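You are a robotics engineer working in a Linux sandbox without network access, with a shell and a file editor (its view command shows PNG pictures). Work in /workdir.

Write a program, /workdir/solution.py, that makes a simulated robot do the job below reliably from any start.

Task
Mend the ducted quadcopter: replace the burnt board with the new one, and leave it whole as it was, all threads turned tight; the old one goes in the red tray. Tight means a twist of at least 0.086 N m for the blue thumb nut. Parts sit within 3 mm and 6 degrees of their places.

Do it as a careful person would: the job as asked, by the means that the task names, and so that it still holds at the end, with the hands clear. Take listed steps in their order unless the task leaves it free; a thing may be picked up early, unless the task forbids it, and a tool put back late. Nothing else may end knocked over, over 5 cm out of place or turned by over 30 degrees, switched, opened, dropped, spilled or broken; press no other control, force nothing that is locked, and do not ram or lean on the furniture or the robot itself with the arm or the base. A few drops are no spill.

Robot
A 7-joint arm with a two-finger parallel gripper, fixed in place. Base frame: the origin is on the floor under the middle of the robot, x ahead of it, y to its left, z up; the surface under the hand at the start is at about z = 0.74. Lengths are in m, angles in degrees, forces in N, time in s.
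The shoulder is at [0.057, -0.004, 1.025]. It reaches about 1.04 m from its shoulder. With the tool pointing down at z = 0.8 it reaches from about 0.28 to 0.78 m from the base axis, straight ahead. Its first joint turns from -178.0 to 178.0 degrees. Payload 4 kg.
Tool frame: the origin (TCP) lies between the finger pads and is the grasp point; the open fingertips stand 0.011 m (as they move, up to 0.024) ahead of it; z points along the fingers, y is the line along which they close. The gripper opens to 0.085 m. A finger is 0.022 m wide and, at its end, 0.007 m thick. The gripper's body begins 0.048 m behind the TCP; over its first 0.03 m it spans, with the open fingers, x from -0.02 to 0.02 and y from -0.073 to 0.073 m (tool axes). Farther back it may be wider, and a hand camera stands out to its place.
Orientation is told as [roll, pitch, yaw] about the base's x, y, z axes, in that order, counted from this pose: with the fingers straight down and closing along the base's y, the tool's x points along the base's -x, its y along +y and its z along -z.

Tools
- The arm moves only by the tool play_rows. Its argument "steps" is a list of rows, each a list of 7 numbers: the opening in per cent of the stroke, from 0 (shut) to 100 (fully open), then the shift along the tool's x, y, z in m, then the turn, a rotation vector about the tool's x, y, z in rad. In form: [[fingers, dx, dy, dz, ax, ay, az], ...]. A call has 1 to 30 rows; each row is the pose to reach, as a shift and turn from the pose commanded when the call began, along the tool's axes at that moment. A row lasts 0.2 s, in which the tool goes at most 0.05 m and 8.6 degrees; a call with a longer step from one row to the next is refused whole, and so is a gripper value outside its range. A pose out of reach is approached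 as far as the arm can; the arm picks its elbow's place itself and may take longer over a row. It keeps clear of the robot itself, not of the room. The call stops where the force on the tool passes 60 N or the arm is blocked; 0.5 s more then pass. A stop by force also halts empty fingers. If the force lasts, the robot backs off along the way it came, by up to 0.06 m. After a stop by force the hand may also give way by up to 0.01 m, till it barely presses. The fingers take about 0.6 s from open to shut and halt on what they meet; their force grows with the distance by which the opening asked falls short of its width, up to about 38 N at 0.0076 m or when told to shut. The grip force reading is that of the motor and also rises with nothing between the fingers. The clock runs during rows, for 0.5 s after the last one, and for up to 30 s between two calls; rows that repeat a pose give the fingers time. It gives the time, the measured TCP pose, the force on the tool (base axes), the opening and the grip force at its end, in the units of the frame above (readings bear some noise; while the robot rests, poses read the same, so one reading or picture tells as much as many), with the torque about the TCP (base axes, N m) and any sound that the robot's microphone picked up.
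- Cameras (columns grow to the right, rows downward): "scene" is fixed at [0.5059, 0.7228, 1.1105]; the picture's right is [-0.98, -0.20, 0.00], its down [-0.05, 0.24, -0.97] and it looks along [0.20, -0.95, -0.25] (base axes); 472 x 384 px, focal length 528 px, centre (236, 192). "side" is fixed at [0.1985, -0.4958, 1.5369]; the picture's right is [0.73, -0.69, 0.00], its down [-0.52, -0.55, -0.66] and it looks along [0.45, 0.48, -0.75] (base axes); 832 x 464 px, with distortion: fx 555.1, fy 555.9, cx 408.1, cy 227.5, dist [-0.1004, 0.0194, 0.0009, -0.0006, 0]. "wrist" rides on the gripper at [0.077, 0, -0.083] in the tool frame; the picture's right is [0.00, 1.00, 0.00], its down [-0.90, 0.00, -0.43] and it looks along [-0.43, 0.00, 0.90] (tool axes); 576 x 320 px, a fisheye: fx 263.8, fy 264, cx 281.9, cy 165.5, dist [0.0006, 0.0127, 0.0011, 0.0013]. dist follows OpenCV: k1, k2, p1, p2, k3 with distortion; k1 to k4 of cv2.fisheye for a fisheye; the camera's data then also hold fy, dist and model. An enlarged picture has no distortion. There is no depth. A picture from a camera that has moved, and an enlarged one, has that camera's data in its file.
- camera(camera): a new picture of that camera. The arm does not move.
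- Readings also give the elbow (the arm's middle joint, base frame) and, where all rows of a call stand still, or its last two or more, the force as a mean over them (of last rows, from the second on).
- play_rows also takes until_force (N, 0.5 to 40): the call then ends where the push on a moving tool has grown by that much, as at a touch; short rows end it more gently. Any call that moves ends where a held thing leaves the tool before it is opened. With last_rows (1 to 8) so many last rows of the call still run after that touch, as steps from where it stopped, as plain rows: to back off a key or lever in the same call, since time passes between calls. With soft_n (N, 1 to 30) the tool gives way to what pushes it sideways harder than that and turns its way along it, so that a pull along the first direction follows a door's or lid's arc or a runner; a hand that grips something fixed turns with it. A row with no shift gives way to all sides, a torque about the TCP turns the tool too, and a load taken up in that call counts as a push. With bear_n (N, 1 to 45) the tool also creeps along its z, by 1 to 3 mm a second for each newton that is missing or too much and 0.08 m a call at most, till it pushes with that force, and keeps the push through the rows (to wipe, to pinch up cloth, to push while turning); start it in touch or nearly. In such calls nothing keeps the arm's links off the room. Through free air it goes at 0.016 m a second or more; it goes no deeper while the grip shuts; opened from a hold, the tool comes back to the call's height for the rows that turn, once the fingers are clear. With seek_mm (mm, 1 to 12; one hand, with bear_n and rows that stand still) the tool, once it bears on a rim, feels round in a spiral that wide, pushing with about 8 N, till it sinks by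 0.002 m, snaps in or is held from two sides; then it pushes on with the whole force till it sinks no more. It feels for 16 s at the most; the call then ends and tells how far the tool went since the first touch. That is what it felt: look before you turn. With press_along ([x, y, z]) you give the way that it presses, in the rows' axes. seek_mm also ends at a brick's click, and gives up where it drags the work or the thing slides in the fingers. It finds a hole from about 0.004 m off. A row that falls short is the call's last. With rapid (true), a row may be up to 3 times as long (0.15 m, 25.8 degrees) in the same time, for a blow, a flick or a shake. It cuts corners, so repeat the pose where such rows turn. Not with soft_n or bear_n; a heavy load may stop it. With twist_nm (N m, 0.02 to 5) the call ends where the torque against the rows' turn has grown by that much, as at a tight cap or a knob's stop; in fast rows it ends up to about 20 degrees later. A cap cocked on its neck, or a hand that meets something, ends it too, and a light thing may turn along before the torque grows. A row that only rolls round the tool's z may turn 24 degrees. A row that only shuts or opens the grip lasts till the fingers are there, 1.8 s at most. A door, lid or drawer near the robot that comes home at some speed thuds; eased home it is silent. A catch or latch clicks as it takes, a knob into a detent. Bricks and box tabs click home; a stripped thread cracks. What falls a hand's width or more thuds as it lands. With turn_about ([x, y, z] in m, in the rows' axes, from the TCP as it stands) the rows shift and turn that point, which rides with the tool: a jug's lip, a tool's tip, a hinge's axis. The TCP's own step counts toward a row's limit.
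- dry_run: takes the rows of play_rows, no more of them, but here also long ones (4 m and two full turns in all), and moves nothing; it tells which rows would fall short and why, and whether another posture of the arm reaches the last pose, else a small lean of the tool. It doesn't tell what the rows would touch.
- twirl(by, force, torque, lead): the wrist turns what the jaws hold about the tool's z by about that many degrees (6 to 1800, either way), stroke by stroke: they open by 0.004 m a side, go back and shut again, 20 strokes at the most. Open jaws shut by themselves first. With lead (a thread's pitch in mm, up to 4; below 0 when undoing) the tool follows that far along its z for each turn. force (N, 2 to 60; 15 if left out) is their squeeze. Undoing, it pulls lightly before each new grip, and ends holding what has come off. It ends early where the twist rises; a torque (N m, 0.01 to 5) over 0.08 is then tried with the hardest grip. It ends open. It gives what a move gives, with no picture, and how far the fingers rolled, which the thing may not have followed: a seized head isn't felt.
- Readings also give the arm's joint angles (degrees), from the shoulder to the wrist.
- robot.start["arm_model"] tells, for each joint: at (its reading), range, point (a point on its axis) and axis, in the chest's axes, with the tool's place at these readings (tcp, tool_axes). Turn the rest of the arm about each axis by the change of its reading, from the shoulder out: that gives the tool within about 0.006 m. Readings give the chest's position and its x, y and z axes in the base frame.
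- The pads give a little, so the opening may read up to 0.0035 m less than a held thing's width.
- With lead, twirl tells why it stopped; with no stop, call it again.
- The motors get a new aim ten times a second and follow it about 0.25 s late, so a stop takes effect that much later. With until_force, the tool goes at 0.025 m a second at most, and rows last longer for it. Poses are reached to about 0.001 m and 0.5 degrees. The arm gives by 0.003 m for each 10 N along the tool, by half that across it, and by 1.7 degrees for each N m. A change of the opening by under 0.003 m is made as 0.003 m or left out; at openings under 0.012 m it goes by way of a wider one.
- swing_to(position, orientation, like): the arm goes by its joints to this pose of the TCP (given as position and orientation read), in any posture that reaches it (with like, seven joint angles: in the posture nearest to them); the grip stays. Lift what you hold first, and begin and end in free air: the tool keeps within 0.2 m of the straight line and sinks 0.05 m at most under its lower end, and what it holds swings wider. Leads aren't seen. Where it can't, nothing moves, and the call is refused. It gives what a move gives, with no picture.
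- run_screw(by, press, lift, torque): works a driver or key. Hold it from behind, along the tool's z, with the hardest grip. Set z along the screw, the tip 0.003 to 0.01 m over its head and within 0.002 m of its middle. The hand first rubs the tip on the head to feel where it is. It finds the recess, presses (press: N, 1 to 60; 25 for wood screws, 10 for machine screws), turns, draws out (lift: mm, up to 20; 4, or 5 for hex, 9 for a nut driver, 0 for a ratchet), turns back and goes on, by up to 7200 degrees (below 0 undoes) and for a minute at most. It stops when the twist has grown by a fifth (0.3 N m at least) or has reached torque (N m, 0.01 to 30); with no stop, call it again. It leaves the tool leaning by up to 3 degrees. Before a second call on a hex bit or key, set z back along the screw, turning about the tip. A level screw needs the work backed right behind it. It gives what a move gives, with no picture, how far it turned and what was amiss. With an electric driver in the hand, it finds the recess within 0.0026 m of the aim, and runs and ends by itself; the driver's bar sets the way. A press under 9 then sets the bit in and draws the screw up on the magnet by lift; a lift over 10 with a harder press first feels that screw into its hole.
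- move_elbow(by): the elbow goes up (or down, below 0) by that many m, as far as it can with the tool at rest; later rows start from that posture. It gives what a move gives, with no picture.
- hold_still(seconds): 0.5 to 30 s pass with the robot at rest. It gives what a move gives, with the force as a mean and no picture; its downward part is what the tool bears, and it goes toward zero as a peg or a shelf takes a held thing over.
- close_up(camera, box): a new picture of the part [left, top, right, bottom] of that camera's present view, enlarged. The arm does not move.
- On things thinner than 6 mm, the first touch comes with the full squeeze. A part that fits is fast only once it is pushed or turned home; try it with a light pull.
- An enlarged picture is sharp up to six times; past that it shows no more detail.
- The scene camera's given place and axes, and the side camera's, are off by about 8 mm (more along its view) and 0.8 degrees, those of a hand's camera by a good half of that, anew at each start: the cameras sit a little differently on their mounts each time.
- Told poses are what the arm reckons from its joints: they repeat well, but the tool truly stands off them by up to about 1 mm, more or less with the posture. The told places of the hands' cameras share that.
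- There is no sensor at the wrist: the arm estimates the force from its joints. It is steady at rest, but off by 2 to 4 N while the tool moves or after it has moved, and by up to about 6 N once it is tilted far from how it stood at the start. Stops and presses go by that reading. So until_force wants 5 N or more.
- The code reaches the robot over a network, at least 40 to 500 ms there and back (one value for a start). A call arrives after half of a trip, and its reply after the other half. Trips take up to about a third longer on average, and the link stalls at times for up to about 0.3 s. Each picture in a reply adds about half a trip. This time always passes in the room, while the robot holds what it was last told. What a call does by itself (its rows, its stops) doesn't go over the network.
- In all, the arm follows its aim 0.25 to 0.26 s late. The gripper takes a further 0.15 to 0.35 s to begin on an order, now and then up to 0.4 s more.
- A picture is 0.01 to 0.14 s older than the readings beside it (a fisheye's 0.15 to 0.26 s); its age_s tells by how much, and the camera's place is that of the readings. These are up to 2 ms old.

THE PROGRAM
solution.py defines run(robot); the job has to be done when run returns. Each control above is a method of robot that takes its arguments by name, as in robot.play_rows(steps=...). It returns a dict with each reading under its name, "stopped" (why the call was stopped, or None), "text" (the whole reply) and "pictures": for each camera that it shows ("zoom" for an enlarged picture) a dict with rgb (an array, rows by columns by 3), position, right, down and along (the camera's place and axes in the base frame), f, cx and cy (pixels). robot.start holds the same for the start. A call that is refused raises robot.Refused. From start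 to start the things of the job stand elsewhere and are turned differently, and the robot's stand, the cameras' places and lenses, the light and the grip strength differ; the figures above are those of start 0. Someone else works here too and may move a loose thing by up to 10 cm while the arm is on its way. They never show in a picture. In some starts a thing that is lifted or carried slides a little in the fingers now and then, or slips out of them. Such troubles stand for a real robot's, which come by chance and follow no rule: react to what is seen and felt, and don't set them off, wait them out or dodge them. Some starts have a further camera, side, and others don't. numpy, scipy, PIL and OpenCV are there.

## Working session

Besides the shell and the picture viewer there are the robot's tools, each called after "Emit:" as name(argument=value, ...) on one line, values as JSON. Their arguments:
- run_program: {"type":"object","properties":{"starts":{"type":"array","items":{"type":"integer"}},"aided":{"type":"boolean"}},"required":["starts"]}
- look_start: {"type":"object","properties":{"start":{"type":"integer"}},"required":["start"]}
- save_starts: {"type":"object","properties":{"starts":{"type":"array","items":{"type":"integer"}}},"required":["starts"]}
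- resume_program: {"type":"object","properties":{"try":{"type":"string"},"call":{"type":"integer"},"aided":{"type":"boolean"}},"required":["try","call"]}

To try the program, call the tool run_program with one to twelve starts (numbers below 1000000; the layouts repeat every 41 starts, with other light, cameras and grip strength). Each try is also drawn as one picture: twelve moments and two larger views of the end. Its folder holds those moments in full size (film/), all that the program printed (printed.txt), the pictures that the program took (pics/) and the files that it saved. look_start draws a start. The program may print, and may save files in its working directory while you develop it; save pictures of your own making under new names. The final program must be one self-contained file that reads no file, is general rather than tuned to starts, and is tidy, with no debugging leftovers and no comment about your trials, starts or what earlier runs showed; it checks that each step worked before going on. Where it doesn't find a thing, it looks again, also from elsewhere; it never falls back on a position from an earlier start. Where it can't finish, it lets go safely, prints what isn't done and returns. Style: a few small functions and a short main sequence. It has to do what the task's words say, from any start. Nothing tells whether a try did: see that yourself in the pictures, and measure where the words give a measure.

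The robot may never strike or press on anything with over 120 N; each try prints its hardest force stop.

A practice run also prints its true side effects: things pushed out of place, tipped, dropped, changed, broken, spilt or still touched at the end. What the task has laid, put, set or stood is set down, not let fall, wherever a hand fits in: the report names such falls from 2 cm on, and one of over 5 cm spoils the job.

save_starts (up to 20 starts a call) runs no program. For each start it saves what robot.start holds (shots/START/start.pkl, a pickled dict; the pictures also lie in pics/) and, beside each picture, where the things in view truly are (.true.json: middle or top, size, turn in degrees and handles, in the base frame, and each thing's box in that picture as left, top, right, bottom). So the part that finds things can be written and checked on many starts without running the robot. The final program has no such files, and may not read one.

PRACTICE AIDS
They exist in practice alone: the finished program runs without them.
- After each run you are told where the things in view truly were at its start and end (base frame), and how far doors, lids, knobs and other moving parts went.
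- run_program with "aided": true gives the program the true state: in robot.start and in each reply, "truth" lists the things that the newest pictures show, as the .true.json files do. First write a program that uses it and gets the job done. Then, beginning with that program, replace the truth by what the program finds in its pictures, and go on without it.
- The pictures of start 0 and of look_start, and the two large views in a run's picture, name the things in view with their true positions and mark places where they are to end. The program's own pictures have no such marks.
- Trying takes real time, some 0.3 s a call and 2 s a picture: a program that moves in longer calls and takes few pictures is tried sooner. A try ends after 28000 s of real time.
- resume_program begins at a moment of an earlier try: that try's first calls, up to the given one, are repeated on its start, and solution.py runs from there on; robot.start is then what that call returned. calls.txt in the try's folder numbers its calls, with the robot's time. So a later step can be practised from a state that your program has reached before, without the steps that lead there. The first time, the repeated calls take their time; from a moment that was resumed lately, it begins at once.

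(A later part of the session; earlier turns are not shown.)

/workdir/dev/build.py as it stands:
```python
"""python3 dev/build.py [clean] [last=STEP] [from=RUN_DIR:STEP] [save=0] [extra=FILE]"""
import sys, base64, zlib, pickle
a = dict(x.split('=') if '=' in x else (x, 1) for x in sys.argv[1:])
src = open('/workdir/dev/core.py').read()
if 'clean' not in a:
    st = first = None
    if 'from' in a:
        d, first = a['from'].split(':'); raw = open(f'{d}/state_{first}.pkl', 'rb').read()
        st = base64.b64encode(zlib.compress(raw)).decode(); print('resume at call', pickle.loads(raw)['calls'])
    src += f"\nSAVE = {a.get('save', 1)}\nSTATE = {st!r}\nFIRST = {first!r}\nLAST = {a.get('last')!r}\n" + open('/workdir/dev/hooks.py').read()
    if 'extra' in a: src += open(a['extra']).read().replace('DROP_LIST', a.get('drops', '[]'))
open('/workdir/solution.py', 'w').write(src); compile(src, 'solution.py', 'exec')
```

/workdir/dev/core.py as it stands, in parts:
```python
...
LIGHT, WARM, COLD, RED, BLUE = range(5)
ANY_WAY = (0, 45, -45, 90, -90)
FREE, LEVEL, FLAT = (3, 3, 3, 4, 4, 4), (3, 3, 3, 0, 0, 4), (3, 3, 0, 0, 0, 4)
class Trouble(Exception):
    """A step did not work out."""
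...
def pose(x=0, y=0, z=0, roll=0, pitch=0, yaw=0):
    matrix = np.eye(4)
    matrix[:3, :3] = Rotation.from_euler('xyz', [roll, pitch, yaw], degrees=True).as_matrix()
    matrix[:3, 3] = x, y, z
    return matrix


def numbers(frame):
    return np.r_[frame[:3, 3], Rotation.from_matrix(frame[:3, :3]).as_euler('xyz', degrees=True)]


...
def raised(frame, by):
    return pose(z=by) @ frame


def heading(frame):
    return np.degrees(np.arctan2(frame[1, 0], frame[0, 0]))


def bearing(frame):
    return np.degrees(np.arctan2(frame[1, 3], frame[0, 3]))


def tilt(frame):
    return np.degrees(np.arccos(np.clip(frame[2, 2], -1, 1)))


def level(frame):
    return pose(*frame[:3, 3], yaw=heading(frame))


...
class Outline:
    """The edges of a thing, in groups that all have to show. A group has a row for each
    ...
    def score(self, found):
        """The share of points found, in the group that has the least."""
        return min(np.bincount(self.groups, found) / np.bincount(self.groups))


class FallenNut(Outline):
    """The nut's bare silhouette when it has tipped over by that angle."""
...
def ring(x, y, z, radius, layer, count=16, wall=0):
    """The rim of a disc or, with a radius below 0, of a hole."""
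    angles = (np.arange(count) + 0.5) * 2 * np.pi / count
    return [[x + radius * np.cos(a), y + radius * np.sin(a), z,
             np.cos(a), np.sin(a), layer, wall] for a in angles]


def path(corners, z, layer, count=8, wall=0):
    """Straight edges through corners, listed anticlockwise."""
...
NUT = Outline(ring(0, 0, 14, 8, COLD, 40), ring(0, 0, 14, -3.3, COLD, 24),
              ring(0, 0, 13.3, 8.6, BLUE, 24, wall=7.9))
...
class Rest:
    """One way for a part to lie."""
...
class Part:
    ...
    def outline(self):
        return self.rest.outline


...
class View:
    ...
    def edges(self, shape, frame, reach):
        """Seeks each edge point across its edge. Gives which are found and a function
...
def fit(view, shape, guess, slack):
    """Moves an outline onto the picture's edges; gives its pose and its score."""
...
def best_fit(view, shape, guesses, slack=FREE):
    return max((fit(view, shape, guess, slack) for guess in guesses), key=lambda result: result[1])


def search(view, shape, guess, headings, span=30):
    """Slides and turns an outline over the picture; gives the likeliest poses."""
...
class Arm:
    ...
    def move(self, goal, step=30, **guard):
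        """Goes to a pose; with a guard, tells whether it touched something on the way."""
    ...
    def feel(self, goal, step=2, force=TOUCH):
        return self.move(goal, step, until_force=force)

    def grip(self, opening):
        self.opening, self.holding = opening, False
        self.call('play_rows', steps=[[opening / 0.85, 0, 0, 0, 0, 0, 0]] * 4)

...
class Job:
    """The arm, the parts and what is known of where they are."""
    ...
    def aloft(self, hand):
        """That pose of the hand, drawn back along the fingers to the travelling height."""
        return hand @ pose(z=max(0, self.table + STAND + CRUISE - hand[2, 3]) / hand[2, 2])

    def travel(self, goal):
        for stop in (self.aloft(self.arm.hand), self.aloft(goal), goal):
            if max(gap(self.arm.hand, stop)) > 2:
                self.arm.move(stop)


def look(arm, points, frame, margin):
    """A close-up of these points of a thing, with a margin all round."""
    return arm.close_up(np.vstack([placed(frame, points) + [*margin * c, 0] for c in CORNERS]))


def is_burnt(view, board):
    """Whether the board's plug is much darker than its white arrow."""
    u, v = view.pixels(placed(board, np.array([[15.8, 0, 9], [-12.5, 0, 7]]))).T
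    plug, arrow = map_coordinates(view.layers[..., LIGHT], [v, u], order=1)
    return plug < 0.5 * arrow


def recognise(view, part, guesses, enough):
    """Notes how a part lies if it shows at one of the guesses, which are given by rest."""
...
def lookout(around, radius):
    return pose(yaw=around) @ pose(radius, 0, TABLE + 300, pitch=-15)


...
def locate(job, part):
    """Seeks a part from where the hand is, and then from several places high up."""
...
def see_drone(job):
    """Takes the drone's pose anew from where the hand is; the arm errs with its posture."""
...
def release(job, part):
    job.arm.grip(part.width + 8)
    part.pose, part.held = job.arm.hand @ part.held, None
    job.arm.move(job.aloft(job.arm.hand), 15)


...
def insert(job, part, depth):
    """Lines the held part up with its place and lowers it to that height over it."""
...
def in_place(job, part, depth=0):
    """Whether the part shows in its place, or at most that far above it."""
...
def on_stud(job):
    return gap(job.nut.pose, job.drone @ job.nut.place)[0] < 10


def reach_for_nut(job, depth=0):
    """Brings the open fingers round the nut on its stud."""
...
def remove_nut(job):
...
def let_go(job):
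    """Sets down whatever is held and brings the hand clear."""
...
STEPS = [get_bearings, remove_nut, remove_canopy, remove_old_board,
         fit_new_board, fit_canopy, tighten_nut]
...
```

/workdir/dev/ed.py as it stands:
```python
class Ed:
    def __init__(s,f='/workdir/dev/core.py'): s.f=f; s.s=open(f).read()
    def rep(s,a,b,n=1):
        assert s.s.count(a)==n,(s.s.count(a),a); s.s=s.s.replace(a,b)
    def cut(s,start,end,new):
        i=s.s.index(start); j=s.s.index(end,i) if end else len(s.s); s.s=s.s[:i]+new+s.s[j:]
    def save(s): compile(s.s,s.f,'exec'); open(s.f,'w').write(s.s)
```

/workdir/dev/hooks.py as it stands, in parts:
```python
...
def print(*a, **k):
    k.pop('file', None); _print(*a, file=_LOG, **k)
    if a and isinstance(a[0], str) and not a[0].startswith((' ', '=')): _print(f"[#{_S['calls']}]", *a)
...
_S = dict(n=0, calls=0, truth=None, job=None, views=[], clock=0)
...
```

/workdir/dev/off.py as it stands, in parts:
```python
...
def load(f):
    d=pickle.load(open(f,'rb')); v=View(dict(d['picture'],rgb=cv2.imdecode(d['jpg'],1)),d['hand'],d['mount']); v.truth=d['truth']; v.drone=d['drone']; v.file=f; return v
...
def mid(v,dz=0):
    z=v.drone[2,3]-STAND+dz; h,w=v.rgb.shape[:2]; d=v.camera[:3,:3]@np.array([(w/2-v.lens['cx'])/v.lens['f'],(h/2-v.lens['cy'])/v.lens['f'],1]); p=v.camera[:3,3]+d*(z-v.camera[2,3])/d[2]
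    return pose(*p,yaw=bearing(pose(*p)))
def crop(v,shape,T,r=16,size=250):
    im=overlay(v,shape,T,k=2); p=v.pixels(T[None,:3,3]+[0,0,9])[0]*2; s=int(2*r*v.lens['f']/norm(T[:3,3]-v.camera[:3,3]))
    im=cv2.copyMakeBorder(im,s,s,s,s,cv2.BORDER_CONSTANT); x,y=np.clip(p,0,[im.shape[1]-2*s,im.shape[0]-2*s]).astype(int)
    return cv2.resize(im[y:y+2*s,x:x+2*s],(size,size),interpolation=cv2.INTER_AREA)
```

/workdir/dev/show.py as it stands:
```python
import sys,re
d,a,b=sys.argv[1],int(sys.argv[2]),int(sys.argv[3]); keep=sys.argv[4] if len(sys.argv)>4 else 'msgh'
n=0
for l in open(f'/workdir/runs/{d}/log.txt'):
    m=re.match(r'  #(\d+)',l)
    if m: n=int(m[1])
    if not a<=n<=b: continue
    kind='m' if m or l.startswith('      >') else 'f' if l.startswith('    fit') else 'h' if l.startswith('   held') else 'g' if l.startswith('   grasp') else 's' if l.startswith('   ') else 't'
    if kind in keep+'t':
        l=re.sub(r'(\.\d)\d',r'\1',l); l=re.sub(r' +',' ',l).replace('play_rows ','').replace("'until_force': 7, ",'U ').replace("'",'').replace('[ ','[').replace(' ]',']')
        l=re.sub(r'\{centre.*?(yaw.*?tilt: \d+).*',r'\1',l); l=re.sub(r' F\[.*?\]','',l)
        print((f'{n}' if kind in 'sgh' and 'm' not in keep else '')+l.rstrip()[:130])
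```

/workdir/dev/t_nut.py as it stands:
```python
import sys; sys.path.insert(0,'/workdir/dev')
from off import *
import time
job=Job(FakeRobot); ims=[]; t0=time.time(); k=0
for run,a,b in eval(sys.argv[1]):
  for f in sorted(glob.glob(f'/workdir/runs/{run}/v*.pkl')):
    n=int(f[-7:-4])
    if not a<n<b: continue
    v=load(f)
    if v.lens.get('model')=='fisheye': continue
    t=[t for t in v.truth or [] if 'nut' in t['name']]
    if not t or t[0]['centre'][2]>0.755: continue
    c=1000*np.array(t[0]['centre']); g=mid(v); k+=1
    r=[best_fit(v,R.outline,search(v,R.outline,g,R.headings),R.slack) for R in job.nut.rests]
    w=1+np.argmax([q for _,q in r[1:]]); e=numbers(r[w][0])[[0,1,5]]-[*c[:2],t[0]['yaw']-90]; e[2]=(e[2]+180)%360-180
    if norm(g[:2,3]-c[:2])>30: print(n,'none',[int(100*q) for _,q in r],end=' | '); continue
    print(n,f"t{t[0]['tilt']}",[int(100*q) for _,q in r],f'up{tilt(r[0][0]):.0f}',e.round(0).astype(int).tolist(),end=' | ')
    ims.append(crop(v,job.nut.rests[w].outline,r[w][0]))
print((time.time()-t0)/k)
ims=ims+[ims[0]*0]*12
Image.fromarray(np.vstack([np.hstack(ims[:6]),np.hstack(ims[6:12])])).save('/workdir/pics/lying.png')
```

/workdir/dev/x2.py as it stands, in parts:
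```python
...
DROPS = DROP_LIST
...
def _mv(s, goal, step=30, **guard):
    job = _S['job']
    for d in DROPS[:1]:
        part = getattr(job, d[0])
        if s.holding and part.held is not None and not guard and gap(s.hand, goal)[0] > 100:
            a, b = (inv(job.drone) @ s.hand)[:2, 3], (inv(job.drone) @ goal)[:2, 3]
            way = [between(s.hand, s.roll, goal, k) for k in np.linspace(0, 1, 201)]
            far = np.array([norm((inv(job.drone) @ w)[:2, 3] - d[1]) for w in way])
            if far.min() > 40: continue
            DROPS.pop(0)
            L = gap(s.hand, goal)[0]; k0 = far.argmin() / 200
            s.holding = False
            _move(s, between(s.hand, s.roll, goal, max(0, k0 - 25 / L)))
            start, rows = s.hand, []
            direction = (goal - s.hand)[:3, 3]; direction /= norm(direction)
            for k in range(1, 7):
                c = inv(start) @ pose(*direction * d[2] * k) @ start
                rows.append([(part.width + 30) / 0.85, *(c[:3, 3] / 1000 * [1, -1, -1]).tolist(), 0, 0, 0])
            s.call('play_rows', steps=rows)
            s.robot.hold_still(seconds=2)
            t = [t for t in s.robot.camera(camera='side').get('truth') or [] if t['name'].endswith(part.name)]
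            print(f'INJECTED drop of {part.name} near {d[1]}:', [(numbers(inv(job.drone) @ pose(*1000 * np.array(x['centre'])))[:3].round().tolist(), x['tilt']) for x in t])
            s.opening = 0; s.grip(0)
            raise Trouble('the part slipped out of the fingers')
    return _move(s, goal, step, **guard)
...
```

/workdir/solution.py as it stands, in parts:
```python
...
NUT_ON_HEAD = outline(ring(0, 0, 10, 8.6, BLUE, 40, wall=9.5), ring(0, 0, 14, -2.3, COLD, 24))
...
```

```bash
cd /workdir; python3 - <<'E'
import sys; sys.path.insert(0,'/workdir/dev')
from ed import Ed
e=Ed(); rep,cut=e.rep,e.cut
rep("ring(0, 0, 14, 8, COLD, 40), ring(0, 0, 14, -3.3, COLD, 24),\n              ring(0, 0, 13.3, 8.6, BLUE","ring(0, 0, 14, 8.05, COLD, 40), ring(0, 0, 14, -3.3, COLD, 24),\n              ring(0, 0, 13.3, 8.65, BLUE")
rep('''    slack: tuple = FREE          # how freely a picture may move and turn it
''','''    slack: tuple = FREE          # how freely a picture may move and turn it
    enough: float = 0.55         # the score by which it is known
''')
rep("(0, 180), FLAT)","(0, 180), FLAT, 0.8)",2); rep("ANY_WAY, FLAT)","ANY_WAY, FLAT, 0.8)")
cut("def recognise(view","def lookout(",'''def recognise(view, part, guesses, allowance=0):
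    """Notes how a part lies if it shows at one of the guesses, which are given by rest."""
    sightings = []
    for fallen, frames in guesses.items():
        rest = part.rests[fallen]
        frame, quality = best_fit(view, rest.outline, frames, rest.slack)
        if quality >= rest.enough - allowance and part.burnt in (None, is_burnt(view, frame)):
            sightings.append((quality + (not fallen), fallen, frame))
    if not sightings:
        return False
    _, part.fallen, frame = max(sightings)
    if tilt(frame) < 2.5:
        frame, _ = fit(view, part.outline, level(frame), np.minimum(part.rest.slack, LEVEL))
    part.pose = frame
    return True


def spot(arm, part, guess):
    """Looks for the part round a rough place, however it lies."""
    view = look(arm, np.zeros(3), guess, part.radius + 25)
    guesses = [search(view, rest.outline, guess, rest.headings) for rest in part.rests]
    return recognise(view, part, dict(enumerate(guesses)))


def see(arm, part):
    """Looks whether the part is still about where it was, and takes its pose anew."""
    view = look(arm, part.outline.points, part.pose, 8)
    return recognise(view, part, dict.fromkeys((0, part.fallen), [part.pose]), 0.1)


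''')
rep('''    arm, slack = job.arm, part.rest.slack
    expected = arm.hand @ part.held
''','''    if part.fallen:
        return False
    arm = job.arm
    expected = arm.hand @ part.held
''')
rep("np.minimum(slack, (1, 1, 1, 0.2, 0.2, 1))","(1, 1, 1, 0.2, 0.2, 1)")
rep("best_fit(view, part.outline, guesses, slack)","best_fit(view, part.outline, guesses)")
rep("    way = (-heading(nut.held), -4, 30) if nut.outline is NUT_ON_HEAD else (0, 0, 30)\n","    way = (-heading(nut.held), -4, 30) if nut.rest.turns is ANY_WAY else (0, 0, 30)\n")
rep("pose(pitch=-min(80, nut.rest.fall))","pose(pitch=-72)")
rep("by a quarter turn at most: it","by a fifth of a turn: it")
e.save()
E
cat > dev/x3.py <<'E'

# ---- experiment: first turn the nut onto its head
_tip = tip_up; _pick = pick_up; _tn = tighten_nut
def _tr(job):
    t = [t for t in job.arm.robot.camera(camera='side').get('truth') or [] if 'nut' in t['name']]
    return [(x['centre'], x['tilt']) for x in t]
def tip_up(job, nut):
    _tip(job, nut); print('TIPPED', nut.fallen, _tr(job))
_done = []
def tighten_nut(job):
    global pick_up
    nut = job.nut
    if not _done:
        _done.append(1)
        pick_up(job, nut); tip_up(job, nut)
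        pick_up(job, nut)
        pick_up = lambda job, part, ways=None: _pick(job, part, ways and [(180, 0, 30)])
        try: tip_up(job, nut)
        finally: pick_up = _pick
    _tn(job)
STEPS[-1] = tighten_nut
E
python3 dev/build.py from=runs/014_start10:tighten_nut extra=dev/x3.py
```

```text
resume at call 126
```

Emit:
resume_program(try="runs/014_start10", call=126, aided=true)

```text
start 10: the program ran to its end; ended at 956 s after 360 calls; force stops 0; side effects: none; picture: runs/017_start10/film.png
truly, at the start (base frame, m): new board middle [0.576, 0.322, 0.744], turned 8.0 degrees; orange canopy middle [0.713, 0.085, 0.802], turned -90.0 degrees; blue thumb nut middle [0.772, 0.085, 0.797], turned -90.0 degrees; red tray top [0.67, -0.165, 0.743], turned -90.0 degrees; red tray middle [0.67, -0.165, 0.752], turned -90.0 degrees
truly, at the end (base frame, m): orange canopy middle [0.713, 0.085, 0.802], turned -90.0 degrees; blue thumb nut middle [0.547, 0.084, 0.748], turned 99.0 degrees; burnt board middle [0.668, -0.165, 0.748], turned -90.0 degrees; red tray top [0.67, -0.165, 0.743], turned -90.0 degrees; antistatic pad middle [0.66, 0.305, 0.744], turned -90.0 degrees; red tray middle [0.67, -0.165, 0.752], turned -90.0 degrees; leaflet middle [0.935, -0.043, 0.873], turned -95.0 degrees
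[#167] TIPPED 2 [([0.484, 0.079, 0.748], 90)]
[#210] TIPPED 0 [([0.542, 0.085, 0.748], 90)]
[#229] tighten_nut: the nut does not go into its place
[#273] tighten_nut: the nut does not go into its place
[#295] tighten_nut: the nut does not go into its place
[#326] tighten_nut: the nut does not go into its place
[#384] tighten_nut: the nut does not go into its place
[#411] tighten_nut: the nut does not go into its place
[#449] tighten_nut: the nut does not go into its place
[#476] tighten_nut: the nut does not go into its place
[#486] Not done: tighten_nut
```

```bash
cd /workdir; python3 dev/show.py 017_start10 186 229 msgh | grep -v "^ #.*U n: 1," | cut -c1-120 | head -60; python3 dev/t_nut.py "[('017_start10',203,220)]"
```

```text
 #186 t508 {n: 22, g: 26} -> [-216.6 -53.1 68.7 -0. 26.6 -58.9] w25.5 g0 j7 -53
 #187 t509 {n: 3, g: 26} -> [-217.0 -62.6 67.6 -0.3 30. -80.7] w25.5 g0 j7 -60
 #188 t511 {n: 4, g: 26} -> [-217.1 -62.2 67.6 -0.2 30. -80.4] w25.5 g0 j7 -60
 nut NOT seen rest0 yaw: -170.0, tilt: 90
 nut seen rest2 [482.7 82.5 739.2 0. 0. 99.6] yaw: -170.0, tilt: 90
 grasp nut [0. 0. 25.7 0. 0. 0.] clear 64.7 reach 282.5 twist 90
 #192 t517 {n: 22, g: 26} -> [-226.1 -9.1 68.3 -0.2 3.6 77.8] w25.5 g0 j7 28
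 #193 t518 {n: 3, g: 26} -> [-227.0 -0.9 67.4 0.2 0.1 99.2] w25.5 g0 j7 48
 #194 t519 {n: 4, g: 26} -> [-226.8 -0.8 67.5 0.2 0.1 99.1] w25.5 g0 j7 48
 nut seen rest2 [483.4 83.2 739.2 0. 0. 99.5] yaw: -170.0, tilt: 90
 #196 t523 {U n: 12, g: 26} -> [-226.7 -0.2 7.7 0.1 0.1 99.5] w25.5 g0 j7 43
 nut seen rest0 [482.2 82.4 739.3 8. -1.6 99.5] yaw: -170.0, tilt: 90
 #198 t524 {U n: 4, g: 26} -> [-222.1 -2.1 -9.1 7.7 -1.9 99.5] w25.5 g0 j7 50
 #199 t526 {U n: 7, g: 26} -> [-223.2 -2.1 -19.8 8. -1.7 99.1] w25.5 g0 j7 49
 #200 t528 {n: 4, g: 0} -> [-223.8 -1.4 -19.9 7.8 -1.7 99.2] w16.3 g35 j7 49
 #201 t531 {n: 12, g: 0} -> [-223.6 -2.2 24.6 7.9 -1.7 99.1] w16.3 g35 j7 52
 held [8.8 -0.7 -32.4 -1.6 -18.5 -0.] was [-0.3 0.1 -27.0 0.2 0.0 0.0]
 #203 t533 {n: 2, g: 0} -> [-217.3 -2.2 67.5 7.9 -1.7 99.1] w16.3 g34 j7 54
 #204 t536 {n: 13, g: 0} -> [-132.1 1.2 67.5 1.6 18.6 9.0] w16.3 g35 j7 -14
 #205 t539 {U n: 15, g: 0} -> [-158.2 -0.1 -1.6 1.9 18.6 8.9] w16.3 g35 j7 -17
 held [8.6 -0.7 -32.5 -1.7 -18.5 -0.] was [8.8 -0.7 -32.4 -1.6 -18.5 -0.]
 #207 t543 {U n: 12, g: 0} -> [-159.2 0.2 -18.6 1.9 18.6 9.0] w16.3 g35 j7 -17
 #208 t544 {n: 4, g: 26} -> [-159.2 0.2 -18.6 1.9 18.6 9.0] w25.5 g0 j7 -17
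 #209 t546 {n: 7, g: 26} -> [-129.6 1.9 68.1 1.9 18.6 9.0] w25.5 g0 j7 -14
TIPPED 0 [([0.52, 0.05, 0.78], 90)]
 grasp nut [0. 0. 25.7 0. 0. 0.] clear 27.1 reach 220.2 twist -0
 #211 t548 {n: 3, g: 26} -> [-161.7 0.0 67.9 0.1 0. 8.6] w25.5 g0 j7 -22
 #212 t549 {n: 4, g: 26} -> [-161.4 0.1 67.9 0.2 0.2 8.6] w25.5 g0 j7 -22
 nut NOT seen rest0 yaw: 98.0, tilt: 90
 nut seen rest2 [544.0 84.6 739.2 0. 0. 7.5] yaw: 98.0, tilt: 90
 grasp nut [0. 0. 25.7 0. 0. 0.] clear 27.1 reach 224.5 twist -1
 #216 t551 {n: 1, g: 26} -> [-166.2 0.2 67.8 -0.3 -0.4 7.0] w25.5 g0 j7 -25
 #217 t552 {n: 4, g: 26} -> [-166.2 0.5 67.8 -0.3 -0.4 7.1] w25.5 g0 j7 -25
 nut seen rest0 [542.2 85.7 739. 9.5 1.2 7.4] yaw: 98.0, tilt: 90
 #219 t556 {U n: 13, g: 26} -> [-165.3 -7.4 7.6 9.8 1.3 7.0] w25.5 g0 j7 -16
 nut seen rest0 [543.2 86.7 740.3 10.2 -2.1 6.9] yaw: 98.0, tilt: 90
 #221 t558 {U n: 4, g: 26} -> [-167.6 -4.8 -9.0 10.3 -2.3 6.8] w25.5 g0 j7 -17
 #222 t560 {U n: 6, g: 26} -> [-167.0 -1.8 -19.1 10.2 -1.7 6.3] w25.5 g0 j7 -19
 #223 t561 {n: 4, g: 0} -> [-166.9 -1.9 -19.4 10.2 -1.7 6.4] w17.8 g35 j7 -19
 #224 t564 {n: 12, g: 0} -> [-167.2 -1.2 23.8 10.2 -1.7 6.4] w17.8 g34 j7 -18
 held [0.0 -0.3 -26.6 0.0 -0.3 0.2] was [0.0 -0.3 -26.6 0.0 -0.3 0.2] NOT seen
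 #226 t566 {n: 2, g: 0} -> [-168.7 -9.5 68.3 10.1 -1.9 6.3] w17.8 g35 j7 -15
 #227 t568 {n: 8, g: 0} -> [63.1 1.0 68.4 -0.2 0.1 0.1] w17.0 g35 j7 -9
 #228 t570 {n: 3, g: 0} -> [62.1 0.1 44.3 0.2 0.4 -0.4] w17.0 g35 j7 -11
 held [0.0 -0.3 -26.6 0.0 -0.3 0.2] was [0.0 -0.3 -26.6 0.0 -0.3 0.2] NOT seen
tighten_nut: the nut does not go into its place
213 t90 [50, 64, 100, 66] up15 [2, 0, 0] | 215 t90 [37, 72, 100, 64] up9 [2, 0, 0] | 218 t90 [41, 66, 100, 58] up13 [2, 0, 0] | 0.7424866358439127
```

View /workdir/pics/lying.png

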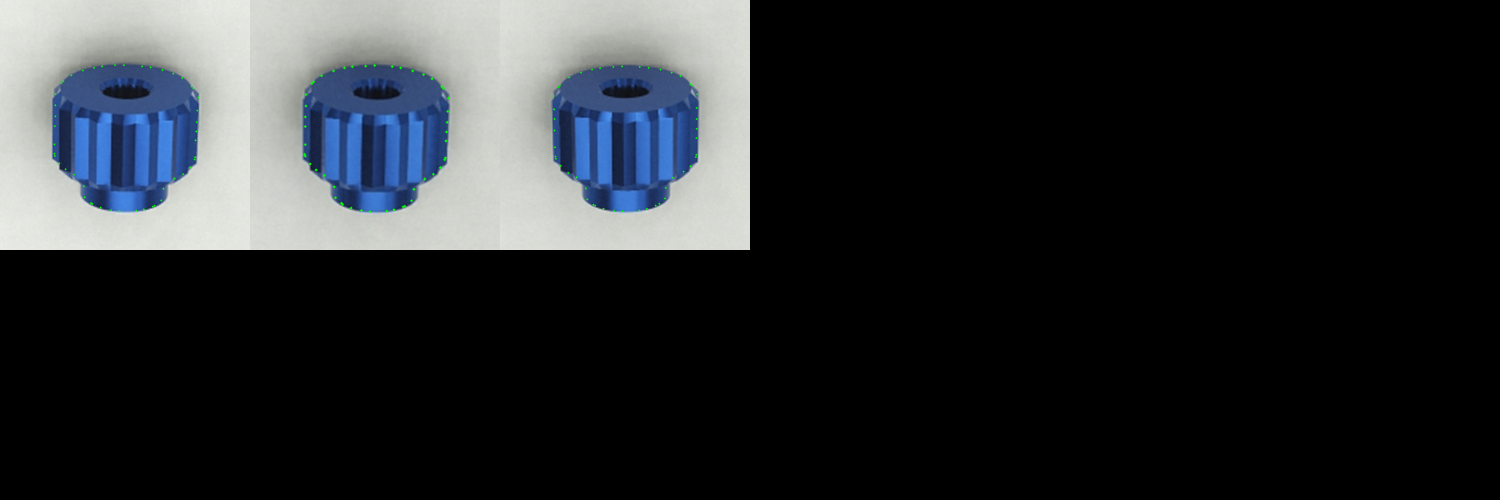

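```bash
cd /workdir; python3 - <<'E'
import re,glob,numpy as np,collections
acc=collections.defaultdict(list); rej=collections.defaultdict(list)
for f in glob.glob('runs/01[34]_*/log.txt')+['runs/017_start10/log.txt']:
    best=None
    for l in open(f):
        m=re.match(r'    fit v(\d+) n(\d+) q(\S+) \[(.*?)\]',l)
        if m:
            g=[float(x) for x in m[4].split(',')]
            if best is None or best[0]!=(m[1],m[2]) or min(g)>min(best[1]): best=((m[1],m[2]),g)
            if len(g)==3: rej['nut3 all'].append((round(np.prod(g)**(1/3),2),re.sub(r'.*start','',f)[:2],m[1]))
        elif best and (' seen' in l or l.startswith('   held')) and len(best[1])==2 and best[0][1]!='64':
            (rej if 'NOT' in l else acc)[best[0][1]].append(round(float(np.sqrt(np.prod(best[1]))),2)); best=None
for k in acc: print('acc',k,len(acc[k]),sorted(acc[k])[:14]); print('rej',k,sorted(rej[k])[::-1][:14])
d={}
for q,s,v in rej['nut3 all']: d[v]=max(d.get(v,0),q)
print([(v,float(q)) for v,q in d.items()][:70])
E
```

```text
acc 124 26 [0.64, 0.65, 0.68, 0.69, 0.7, 0.7, 0.77, 0.78, 0.79, 0.8, 0.81, 0.81, 0.83, 0.84]
rej 124 [0.2, 0.17, 0.11]
acc 152 231 [0.49, 0.49, 0.5, 0.51, 0.52, 0.53, 0.54, 0.75, 0.75, 0.75, 0.75, 0.75, 0.76, 0.76]
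rej 152 [0.99, 0.99, 0.99, 0.99, 0.99, 0.99, 0.99, 0.99, 0.99, 0.99, 0.99, 0.99, 0.99, 0.99]
[('25', 0.99), ('91', 0.98), ('93', 0.99), ('98', 0.95), ('102', 0.87), ('109', 0.99), ('111', 0.98), ('116', 0.96), ('120', 0.94), ('125', 0.94), ('132', 0.98), ('21', 0.99), ('22', 0.71), ('87', 0.99), ('89', 0.99), ('94', 0.95), ('105', 0.97), ('131', 0.99), ('133', 0.98), ('138', 0.95), ('142', 0.94), ('149', 0.98), ('117', 0.99), ('119', 0.98), ('124', 0.96), ('128', 0.94), ('134', 0.89), ('136', 0.98), ('141', 0.95), ('145', 0.95), ('152', 0.98), ('156', 0.99), ('158', 0.98), ('163', 0.97), ('166', 0.95), ('173', 0.97), ('178', 0.97), ('180', 0.97), ('185', 0.92), ('189', 0.93), ('196', 0.97), ('82', 0.99), ('84', 0.99), ('99', 0.99), ('101', 0.99), ('106', 0.99), ('110', 0.94), ('88', 0.99), ('90', 0.87), ('95', 0.96), ('23', 0.97), ('96', 0.97), ('108', 0.98), ('24', 0.27), ('28', 0.99), ('129', 0.99), ('140', 0.79), ('144', 0.88), ('150', 0.98), ('157', 0.75), ('165', 0.35), ('170', 0.48), ('172', 0.51), ('177', 0.66), ('182', 0.45), ('191', 0.29), ('195', 0.47), ('197', 0.46), ('202', 0.69), ('206', 0.71)]
```

```bash
cd /workdir; cat > dev/t_nut2.py <<'E'
import sys,re; sys.path.insert(0,'/workdir/dev')
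from off import *
from multiprocessing import Pool
UP=FallenNut(0); job=Job(FakeRobot)
def one(f):
    v=load(f)
    if v.lens.get('model')=='fisheye' or v.drone is None: return
    t=[t for t in v.truth or [] if 'nut' in t['name']]
    if not t or t[0]['centre'][2]>0.755: return
    c=1000*np.array(t[0]['centre']); g=mid(v)
    if norm(g[:2,3]-c[:2])>15: return
    r=[best_fit(v,R.outline,search(v,R.outline,g,R.headings),R.slack) for R in job.nut.rests]
    T=r[0][0]; fo,_=v.edges(NUT,T,0.6); sh=np.bincount(NUT.groups,fo)/np.bincount(NUT.groups)
    return t[0]['tilt'],f.split('/')[-2][-7:]+f[-8:-4],(100*sh).astype(int).tolist(),int(100*UP.score(v.edges(UP,T,0.6)[0])),[int(100*q) for _,q in r[1:]],int(tilt(T))
fs=[f for p in sys.argv[1:] for f in sorted(glob.glob(f'/workdir/runs/{p}.pkl'))]
with Pool(8) as p: R=[r for r in p.map(one,fs) if r]
pickle.dump(R,open('/workdir/dev/nutR.pkl','wb'))
for tl in sorted({r[0] for r in R}):
    S=[r for r in R if r[0]==tl]; print('tilt',tl,len(S))
    S.sort(key=lambda r:min(r[2]),reverse=tl>10)
    for r in S[:9]: print('   ',*r[1:])
    print('   solid at NUT pose',sorted(r[3] for r in S)[::(1 if tl<10 else -1)][:12])
E
nproc; time python3 dev/t_nut2.py '014_*/v1[3-9]?' '016*/v*' '017*/v*'
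```

```text
2
tilt 0 36
    start10v156 [45, 12, 37] 35 [47, 37, 31] 1
    start10v155 [45, 16, 37] 33 [43, 35, 33] 1
    start10v153 [45, 20, 37] 31 [33, 33, 22] 1
    start18v152 [87, 100, 58] 56 [58, 58, 60] 0
    start10v159 [95, 100, 58] 50 [52, 45, 64] 0
    start10v592 [75, 100, 100] 97 [33, 43, 100] 2
    _start8v172 [77, 100, 100] 93 [93, 85, 81] 0
    start10v517 [77, 100, 100] 97 [35, 43, 100] 2
    _start7v159 [80, 100, 91] 100 [100, 89, 72] 1
   solid at NUT pose [31, 33, 35, 50, 56, 87, 89, 91, 91, 93, 93, 95]
tilt 54 62
    start10v216 [42, 37, 41] 35 [97, 77, 89] 6
    start10v253 [75, 95, 37] 29 [95, 81, 81] 9
    start10v251 [60, 58, 33] 29 [97, 75, 83] 6
    start10v291 [62, 33, 37] 31 [91, 62, 54] 3
    start10v234 [32, 33, 25] 25 [93, 50, 52] 6
    start10v248 [37, 79, 25] 14 [83, 58, 66] 7
    start10v275 [57, 25, 95] 89 [100, 75, 68] 8
    start10v293 [57, 25, 41] 35 [93, 62, 58] 5
    start10v218 [57, 20, 58] 47 [100, 70, 72] 6
   solid at NUT pose [97, 95, 95, 95, 91, 91, 89, 89, 85, 81, 81, 81]
tilt 90 72
    start10v172 [52, 58, 66] 81 [91, 100, 79] 6
    start10v351 [52, 58, 62] 72 [87, 97, 83] 2
    start10v487 [52, 50, 62] 68 [83, 100, 68] 7
    start10v561 [55, 50, 62] 66 [83, 100, 62] 7
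    start10v220 [52, 50, 58] 77 [91, 100, 77] 3
    start10v340 [50, 54, 58] 66 [83, 97, 77] 2
    start10v362 [50, 50, 62] 77 [89, 100, 64] 2
    start10v402 [62, 50, 62] 81 [93, 97, 83] 3
    start10v440 [55, 50, 66] 75 [93, 100, 77] 3
   solid at NUT pose [81, 81, 81, 79, 77, 77, 75, 75, 75, 72, 72, 72]
real	3m12.010s
user	5m35.108s
sys	0m3.330s
```

```bash
cd /workdir; python3 - <<'E'
import sys; sys.path.insert(0,'/workdir/dev')
from ed import Ed
e=Ed(); rep,cut=e.rep,e.cut
cut("def recognise(view","    if not sightings:",'''def recognise(view, part, guesses, allowance=0):
    """Notes how a part lies if it shows at one of the guesses, which are given by rest.
    An upright outline has inner edges too, so its score counts for more."""
    sightings = []
    for fallen, frames in guesses.items():
        rest = part.rests[fallen]
        frame, quality = best_fit(view, rest.outline, frames, rest.slack)
        if quality >= rest.enough - allowance and part.burnt in (None, is_burnt(view, frame)):
            sightings.append((quality + 0.4 * (not fallen), fallen, frame))
''')
e.save()
E
python3 dev/build.py from=runs/014_start10:tighten_nut extra=dev/x3.py
python3 - <<'E'
import sys,re; sys.path.insert(0,'/workdir/dev')
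from off import *
ims=[]
for d in ('014_start15','014_start5','014_start7'):
    d='/workdir/runs/'+d; seen=set()
    for l in open(d+'/log.txt'):
        m=re.match(r'    fit v(\d+) n64 q(\S+).* at \[(.*?)\] moved',l)
        if m and float(m[2])>=0.47 and m[1] not in seen and len(seen)<4:
            seen.add(m[1]); v=load(f'{d}/v{int(m[1]):03d}.pkl'); T=v.drone@pose(*map(float,m[3].split()))
            B,qb=fit(v,NUT,T,FREE); ims.append(crop(v,NUT,B,13))
Image.fromarray(np.vstack([np.hstack(ims[:6]),np.hstack(ims[6:12])])).save('/workdir/pics/lying.png')
E
```

```text
resume at call 126
```

View /workdir/pics/lying.png

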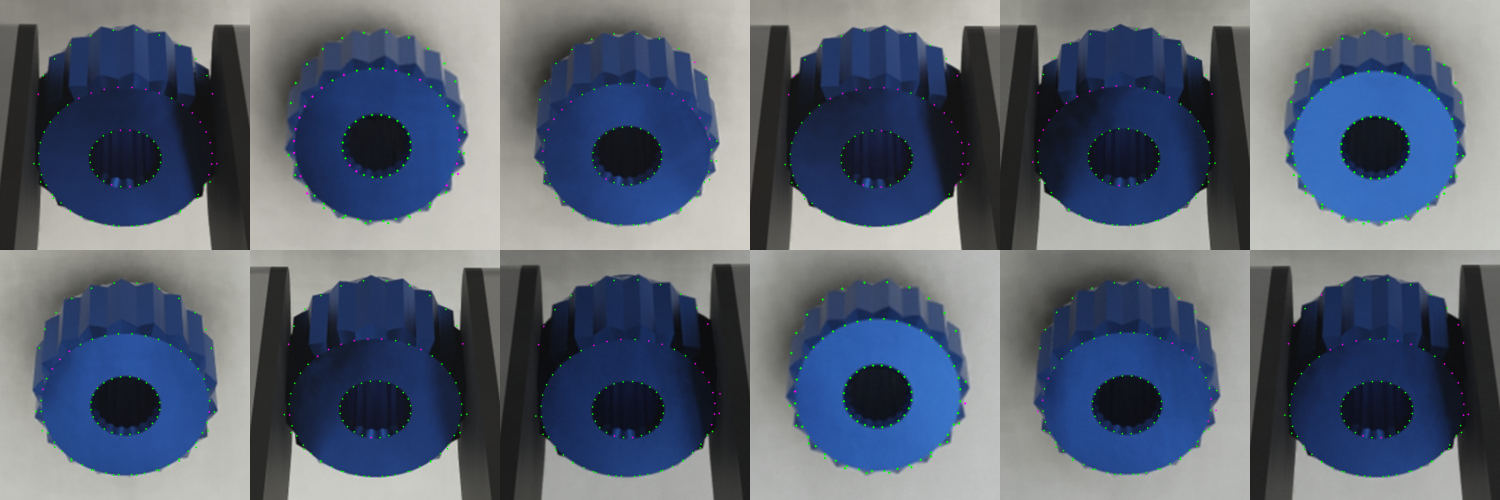

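Emit:
resume_program(try="runs/014_start10", call=126, aided=true)

```text
start 10: the program ran to its end; ended at 915 s after 182 calls; force stops 0; side effects: none; picture: runs/018_start10/film.png
truly, at the start (base frame, m): new board middle [0.576, 0.322, 0.744], turned 8.0 degrees; orange canopy middle [0.713, 0.085, 0.802], turned -90.0 degrees; blue thumb nut middle [0.772, 0.085, 0.797], turned -90.0 degrees; red tray top [0.67, -0.165, 0.743], turned -90.0 degrees; red tray middle [0.67, -0.165, 0.752], turned -90.0 degrees
truly, at the end (base frame, m): orange canopy middle [0.713, 0.085, 0.802], turned -90.0 degrees; blue thumb nut middle [0.772, 0.085, 0.797], turned 69.0 degrees; burnt board middle [0.668, -0.165, 0.748], turned -90.0 degrees; red tray top [0.67, -0.165, 0.743], turned -90.0 degrees; red tray middle [0.67, -0.165, 0.752], turned -90.0 degrees; antistatic pad middle [0.66, 0.305, 0.744], turned -90.0 degrees
[#167] TIPPED 2 [([0.485, 0.077, 0.748], 90)]
[#202] TIPPED 3 []
[#235] TIPPED 2 [([0.488, 0.078, 0.748], 90)]
[#268] TIPPED 0 [([0.485, 0.079, 0.747], 0)]
[#308] The quadcopter is mended.
```

```bash
cd /workdir; python3 - <<'E'
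import sys; sys.path.insert(0,'/workdir/dev')
from ed import Ed
e=Ed(); rep,cut=e.rep,e.cut
cut("NUT = Outline(","SHELL =",'''BORE = ring(0, 0, 14, -3.3, COLD, 24)
NUT = Outline(BORE, BORE + ring(0, 0, 14, 8.05, COLD, 40), ring(0, 0, 13.3, 8.65, BLUE, 24, wall=7.9))
''')
rep("Rest(NUT, turns=ANY_WAY)","Rest(NUT, range(1), ANY_WAY, FREE, 0.62)")
e.save()
E
python3 dev/t_nut2.py '018*/v*' '014_start15/v1[3-9]?'; grep -A1 twirl runs/018_start10/log.txt | grep -v "^--" | cut -c1-170; tail -22 runs/018_start10/log.txt | grep -v fit | cut -c1-150 | tail -8
```

```text
tilt 0 6
    start10v267 [100, 81, 100] 93 [39, 47, 100] 2
    start10v150 [100, 100, 91] 100 [95, 91, 54] 0
    start10v129 [100, 98, 95] 97 [89, 81, 97] 0
    start10v131 [100, 95, 100] 100 [93, 85, 72] 1
    start10v274 [100, 98, 100] 95 [95, 87, 68] 0
    start10v272 [100, 100, 100] 97 [91, 79, 95] 0
   solid at NUT pose [93, 95, 97, 97, 100, 100]
tilt 90 9
    start10v172 [58, 64, 54] 60 [91, 100, 56] 14
    start10v240 [45, 50, 54] 70 [91, 100, 62] 3
    start10v170 [41, 56, 62] 58 [72, 100, 60] 17
    start10v238 [33, 53, 58] 54 [68, 100, 56] 5
    start10v253 [70, 73, 25] 12 [77, 97, 93] 7
    start10v234 [58, 46, 20] 33 [50, 95, 47] 5
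    start10v255 [100, 78, 20] 14 [97, 97, 81] 16
    start10v166 [37, 40, 16] 16 [47, 97, 50] 4
    start10v187 [70, 29, 0] 0 [77, 97, 75] 2
   solid at NUT pose [70, 60, 58, 54, 33, 16, 14, 12, 0]
tilt 162 3
    start10v205 [100, 75, 79] 83 [83, 72, 97] 17
    start10v201 [54, 68, 83] 85 [39, 33, 100] 4
    start10v207 [58, 43, 45] 72 [81, 75, 97] 17
   solid at NUT pose [85, 83, 72]
tilt 180 2
    start10v222 [25, 56, 66] 58 [81, 83, 97] 4
    start10v220 [83, 39, 20] 27 [75, 83, 100] 9
   solid at NUT pose [58, 27]
  #299 t775 twirl {'by': 1440, 'lead': 0.8, 'force': 25, 'torque': 0.15} -> [  61.6    -0.22   33.68    0.7    -0.6  -140.79] F[-0.8, 0.2, 1.1] w25.5 g0 j7 -146
      > fingers rolled: 860.0
  #300 t847 twirl {'by': 1440, 'lead': 0.8, 'force': 25, 'torque': 0.15} -> [  61.6    -0.22   31.18    0.2    -0.6  -151.09] F[-2.2, -1.1, 1.2] w25.5 g0 j7 -155
      > fingers rolled: 910.0
  #301 t895 twirl {'by': 1440, 'lead': 0.8, 'force': 25, 'torque': 0.15} -> [62.2   0.08 30.08 -0.5   0.8   4.31] F[-1.2, -0.5, 1.4] w25.5 g0 j7 -2
      > fingers rolled: 373.0
  #302 t907 twirl {'by': 1440, 'lead': 0.8, 'force': 25, 'torque': 0.15} -> [62.1  -0.02 29.98 -0.2   0.8   1.51] F[-1.0, -0.6, 0.8] w25.5 g0 j7 -5
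      > fingers rolled: 2.0
      > stopped: the twist at the wrist rose to the torque asked for
  #303 t908 play_rows {'n': 3, 'g': 27} -> [62.4  -0.03 67.88 -0.2   0.8   1.51] F[-0.8, 0.7, 1.1] w28.9 g0 j7 -5
   nut seen rest0 [772.21  84.74 789.56   0.     0.     0.29] {'centre': [0.772, 0.085, 0.797], 'yaw': 69.0, 'tilt': 0, 'foot_top_z': [0.79, 0.804]}
===== let_go after call 305 cpu 12
  #306 t911 play_rows {'n': 4, 'g': 37} -> [62.24  0.26 67.87 -0.2   0.8   1.51] F[-0.8, 0.8, 1.0] w36.6 g0 j7 -5
  #307 t912 play_rows {'n': 1, 'g': 37} -> [62.24  0.26 67.87 -0.2   0.8   1.51] F[-0.8, 0.7, 1.1] w36.6 g0 j7 -5
  #308 t915 play_rows {'n': 12, 'g': 37} -> [-213.59  -25.04  253.57    0.1   -15.4     6.81] F[-1.5, -0.7, 0.6] w36.6 g0 j7 -1
The quadcopter is mended.
```

```bash
cd /workdir; python3 - <<'E'
import sys,re; sys.path.insert(0,'/workdir/dev')
from off import *
job=Job(FakeRobot); a=[];b=[]
for n in (201,205,207,220,222,272):
    v=load(f'runs/018_start10/v{n}.pkl'); g=mid(v)
    T,q=best_fit(v,NUT,search(v,NUT,g,range(1))); a.append(crop(v,NUT,T,13)); print(n,round(q,2),numbers(inv(g)@T))
    R=job.nut.rests[3]; T,q=best_fit(v,R.outline,search(v,R.outline,g,range(1)),FLAT); b.append(crop(v,R.outline,T,13))
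Image.fromarray(np.vstack([np.hstack(a),np.hstack(b)])).save('/workdir/pics/lying.png')
E
python3 dev/show.py 018_start10 188 222 sh
```

```text
201 0.54 [-3.7  -1.36 -0.7   0.24 -4.13 -0.  ]
205 0.72 [  2.33  -1.8   -3.32  -5.61 -16.63   4.52]
207 0.38 [  4.91  -1.73  -1.63  -4.14 -17.3    0.34]
220 0.25 [-0.64  2.59 -1.99  9.13  0.74 -0.36]
222 0.25 [-0.97 14.36 -2.    4.24 -0.55  0.15]
272 1.0 [ 4.93  1.58  0.67  0.16 -0.68 -0.  ]
188 nut seen rest2 [481.3 82.8 739.2 0. 0. 97.0] yaw: -170.0, tilt: 90
193 held [3.9 -0.1 -30.5 0.3 30.3 -179.9] was [3.9 -0.1 -30.5 0.3 30.3 -179.9] NOT seen
199 nut seen rest3 [481.2 85.0 739.2 0. 0. -8.9] yaw: -152.0, tilt: 162
TIPPED 3 []
204 nut seen rest3 [481.0 84.5 739.2 0. 0. -14.4] yaw: -152.0, tilt: 162
206 nut seen rest3 [480.7 84.6 739.2 0. 0. -15.5] yaw: -152.0, tilt: 162
211 held [-0.2 0.1 -25.8 0.3 -0.1 -0.0] was [-0.2 0.1 -25.8 0.3 -0.1 -0.0] NOT seen
214 held [-0.2 0.1 -25.8 0.3 -0.1 -0.0] was [-0.2 0.1 -25.8 0.3 -0.1 -0.0] NOT seen
219 nut seen rest3 [484.0 83.4 739.2 0. 0. 100.9] yaw: -36.0, tilt: 180
221 nut seen rest3 [484.3 83.5 739.2 0. 0. 100.0] yaw: -36.0, tilt: 180
```

View /workdir/pics/lying.png

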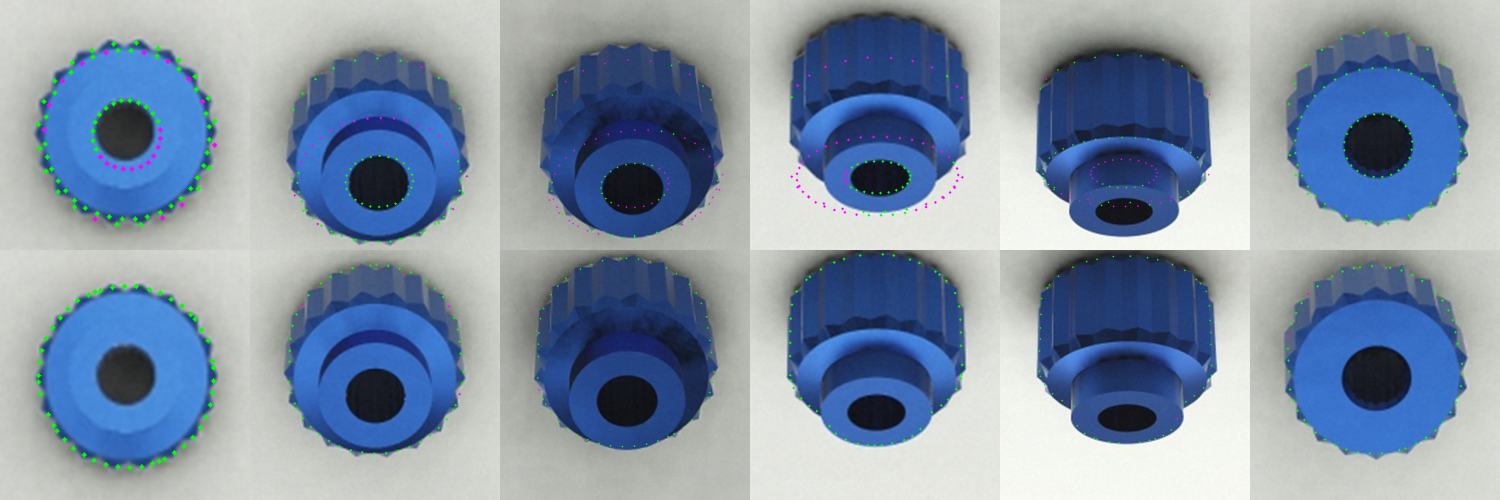

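```bash
cd /workdir; python3 - <<'E'
import sys; sys.path.insert(0,'/workdir/dev')
from ed import Ed
e=Ed(); rep,cut=e.rep,e.cut
rep("ANY_WAY, FREE, 0.62)","ANY_WAY, LEVEL, 0.62)")
rep('''        if not see(arm, part):
            continue
''','''        if not see(arm, part):
            spot(arm, part, part.pose)
            continue
''')
cut("def in_place(","def take_for_fitting",'''def in_place(job, part, depth=0):
    """Looks whether the part sits in its place, or at most that far above it."""
    job.travel(job.aloft(job.drone @ part.place))
    see_drone(job)
    home = job.drone @ part.place
    part.pose = raised(home, depth)
    if not see(job.arm, part):
        locate(job, part)
        return False
    x, y, z, *angles = numbers(inv(home) @ part.pose)
    return np.hypot(x, y) < 2.2 and -2.5 < z < depth + 2.5 and norm(angles) < 4


''')
rep('''    release(job, part)
    job.travel(job.aloft(job.drone @ part.place))
''','''    release(job, part)
''')
rep('''    """Brings the open fingers round the nut on its stud."""''','''    """Grips the nut on its stud."""''')
rep("def reach_for_nut","def grip_nut"); rep("reach_for_nut(job)","grip_nut(job)"); rep("reach_for_nut(job, 4)","grip_nut(job, 5.5)")
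rep('''    arm.feel(job.drone @ grasp)
''','''    arm.feel(job.drone @ grasp)
    arm.grip(0)
    if abs(arm.width - nut.width) > 2.5:
        arm.grip(nut.width + 10)
        job.travel(lookout(bearing(job.drone), 600))
        locate(job, nut)
        raise Trouble('the nut is not on its stud')
''')
rep('''    arm.move(job.aloft(arm.hand), 15)
    job.travel(job.aloft(job.drone @ nut.place))
    nut.pose = job.drone @ nut.place
    if not in_place(job, nut):
        remove_nut(job)
''','''    arm.grip(nut.width + 10)
    if not in_place(job, nut):
        remove_nut(job)
''')
rep("    arm, nut = job.arm, job.nut\n    if not on_stud(job):","    arm, nut = job.arm, job.nut\n    if not on_stud(job):")
rep("def let_go(job):\n    \"\"\"Sets down whatever is held and brings the hand clear.\"\"\"","def let_go(job):\n    \"\"\"Sets down whatever is held and lifts the hand clear.\"\"\"")
e.save()
E
python3 dev/build.py from=runs/014_start10:remove_canopy extra=dev/x2.py "drops=[('canopy',(-30,15),25),('canopy',(-90,50),25),('old',(-5,-45),25),('old',(-15,-85),25),('old',(-25,-195),25),('new',(-40,90),25),('new',(-20,50),25),('canopy',(-60,35),25)]"
```

```text
resume at call 42
```

Emit:
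resume_program(try="runs/014_start10", call=42, aided=true)

```text
start 10: the program ran to its end; ended at 678 s after 152 calls; force stops 0; side effects: none; picture: runs/019_start10/film.png
truly, at the start (base frame, m): new board middle [0.576, 0.322, 0.744], turned 8.0 degrees; orange canopy middle [0.713, 0.085, 0.802], turned -90.0 degrees; blue thumb nut middle [0.772, 0.085, 0.797], turned -90.0 degrees; red tray top [0.67, -0.165, 0.743], turned -90.0 degrees; red tray middle [0.67, -0.165, 0.752], turned -90.0 degrees
truly, at the end (base frame, m): new board middle [0.711, 0.086, 0.791], turned -90.0 degrees; orange canopy middle [0.713, 0.086, 0.802], turned -90.0 degrees; blue thumb nut middle [0.772, 0.085, 0.797], turned -108.0 degrees; burnt board middle [0.67, -0.165, 0.748], turned -90.0 degrees; red tray top [0.67, -0.165, 0.743], turned -90.0 degrees; red tray middle [0.67, -0.165, 0.752], turned -90.0 degrees; antistatic pad middle [0.66, 0.305, 0.744], turned -90.0 degrees
[#58] INJECTED drop of canopy near (-30, 15): [([-24.0, -34.0, 19.0], 10)]
[#59] remove_canopy: the part slipped out of the fingers
[#194] The quadcopter is mended.
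```

```bash
cd /workdir; python3 - <<'E'
import sys; sys.path.insert(0,'/workdir/dev')
from ed import Ed
e=Ed('/workdir/dev/x2.py')
e.rep("for d in DROPS[:1]:","for d in list(DROPS):")
e.rep("norm((inv(job.drone) @ w)[:2, 3] - d[1])","abs(norm((inv(job.drone) @ w)[:2, 3]) - d[1])")
e.rep("if far.min() > 40: continue","if far.min() > 15: continue")
e.rep("DROPS.pop(0)","DROPS.remove(d)")
e.rep("> 100:","> 60:")
e.rep("max(0, k0 - 25 / L)","max(0, k0 - 15 / L)")
e.rep("for x in t])","for x in t], _S['calls'])")
e.save()
E
python3 dev/build.py from=runs/014_start10:remove_canopy extra=dev/x2.py "drops=[('canopy',70,25),('canopy',110,25),('old',45,25),('old',85,25),('old',195,25),('new',100,25),('new',65,25),('new',35,25),('canopy',50,25)]"
```

```text
resume at call 42
```

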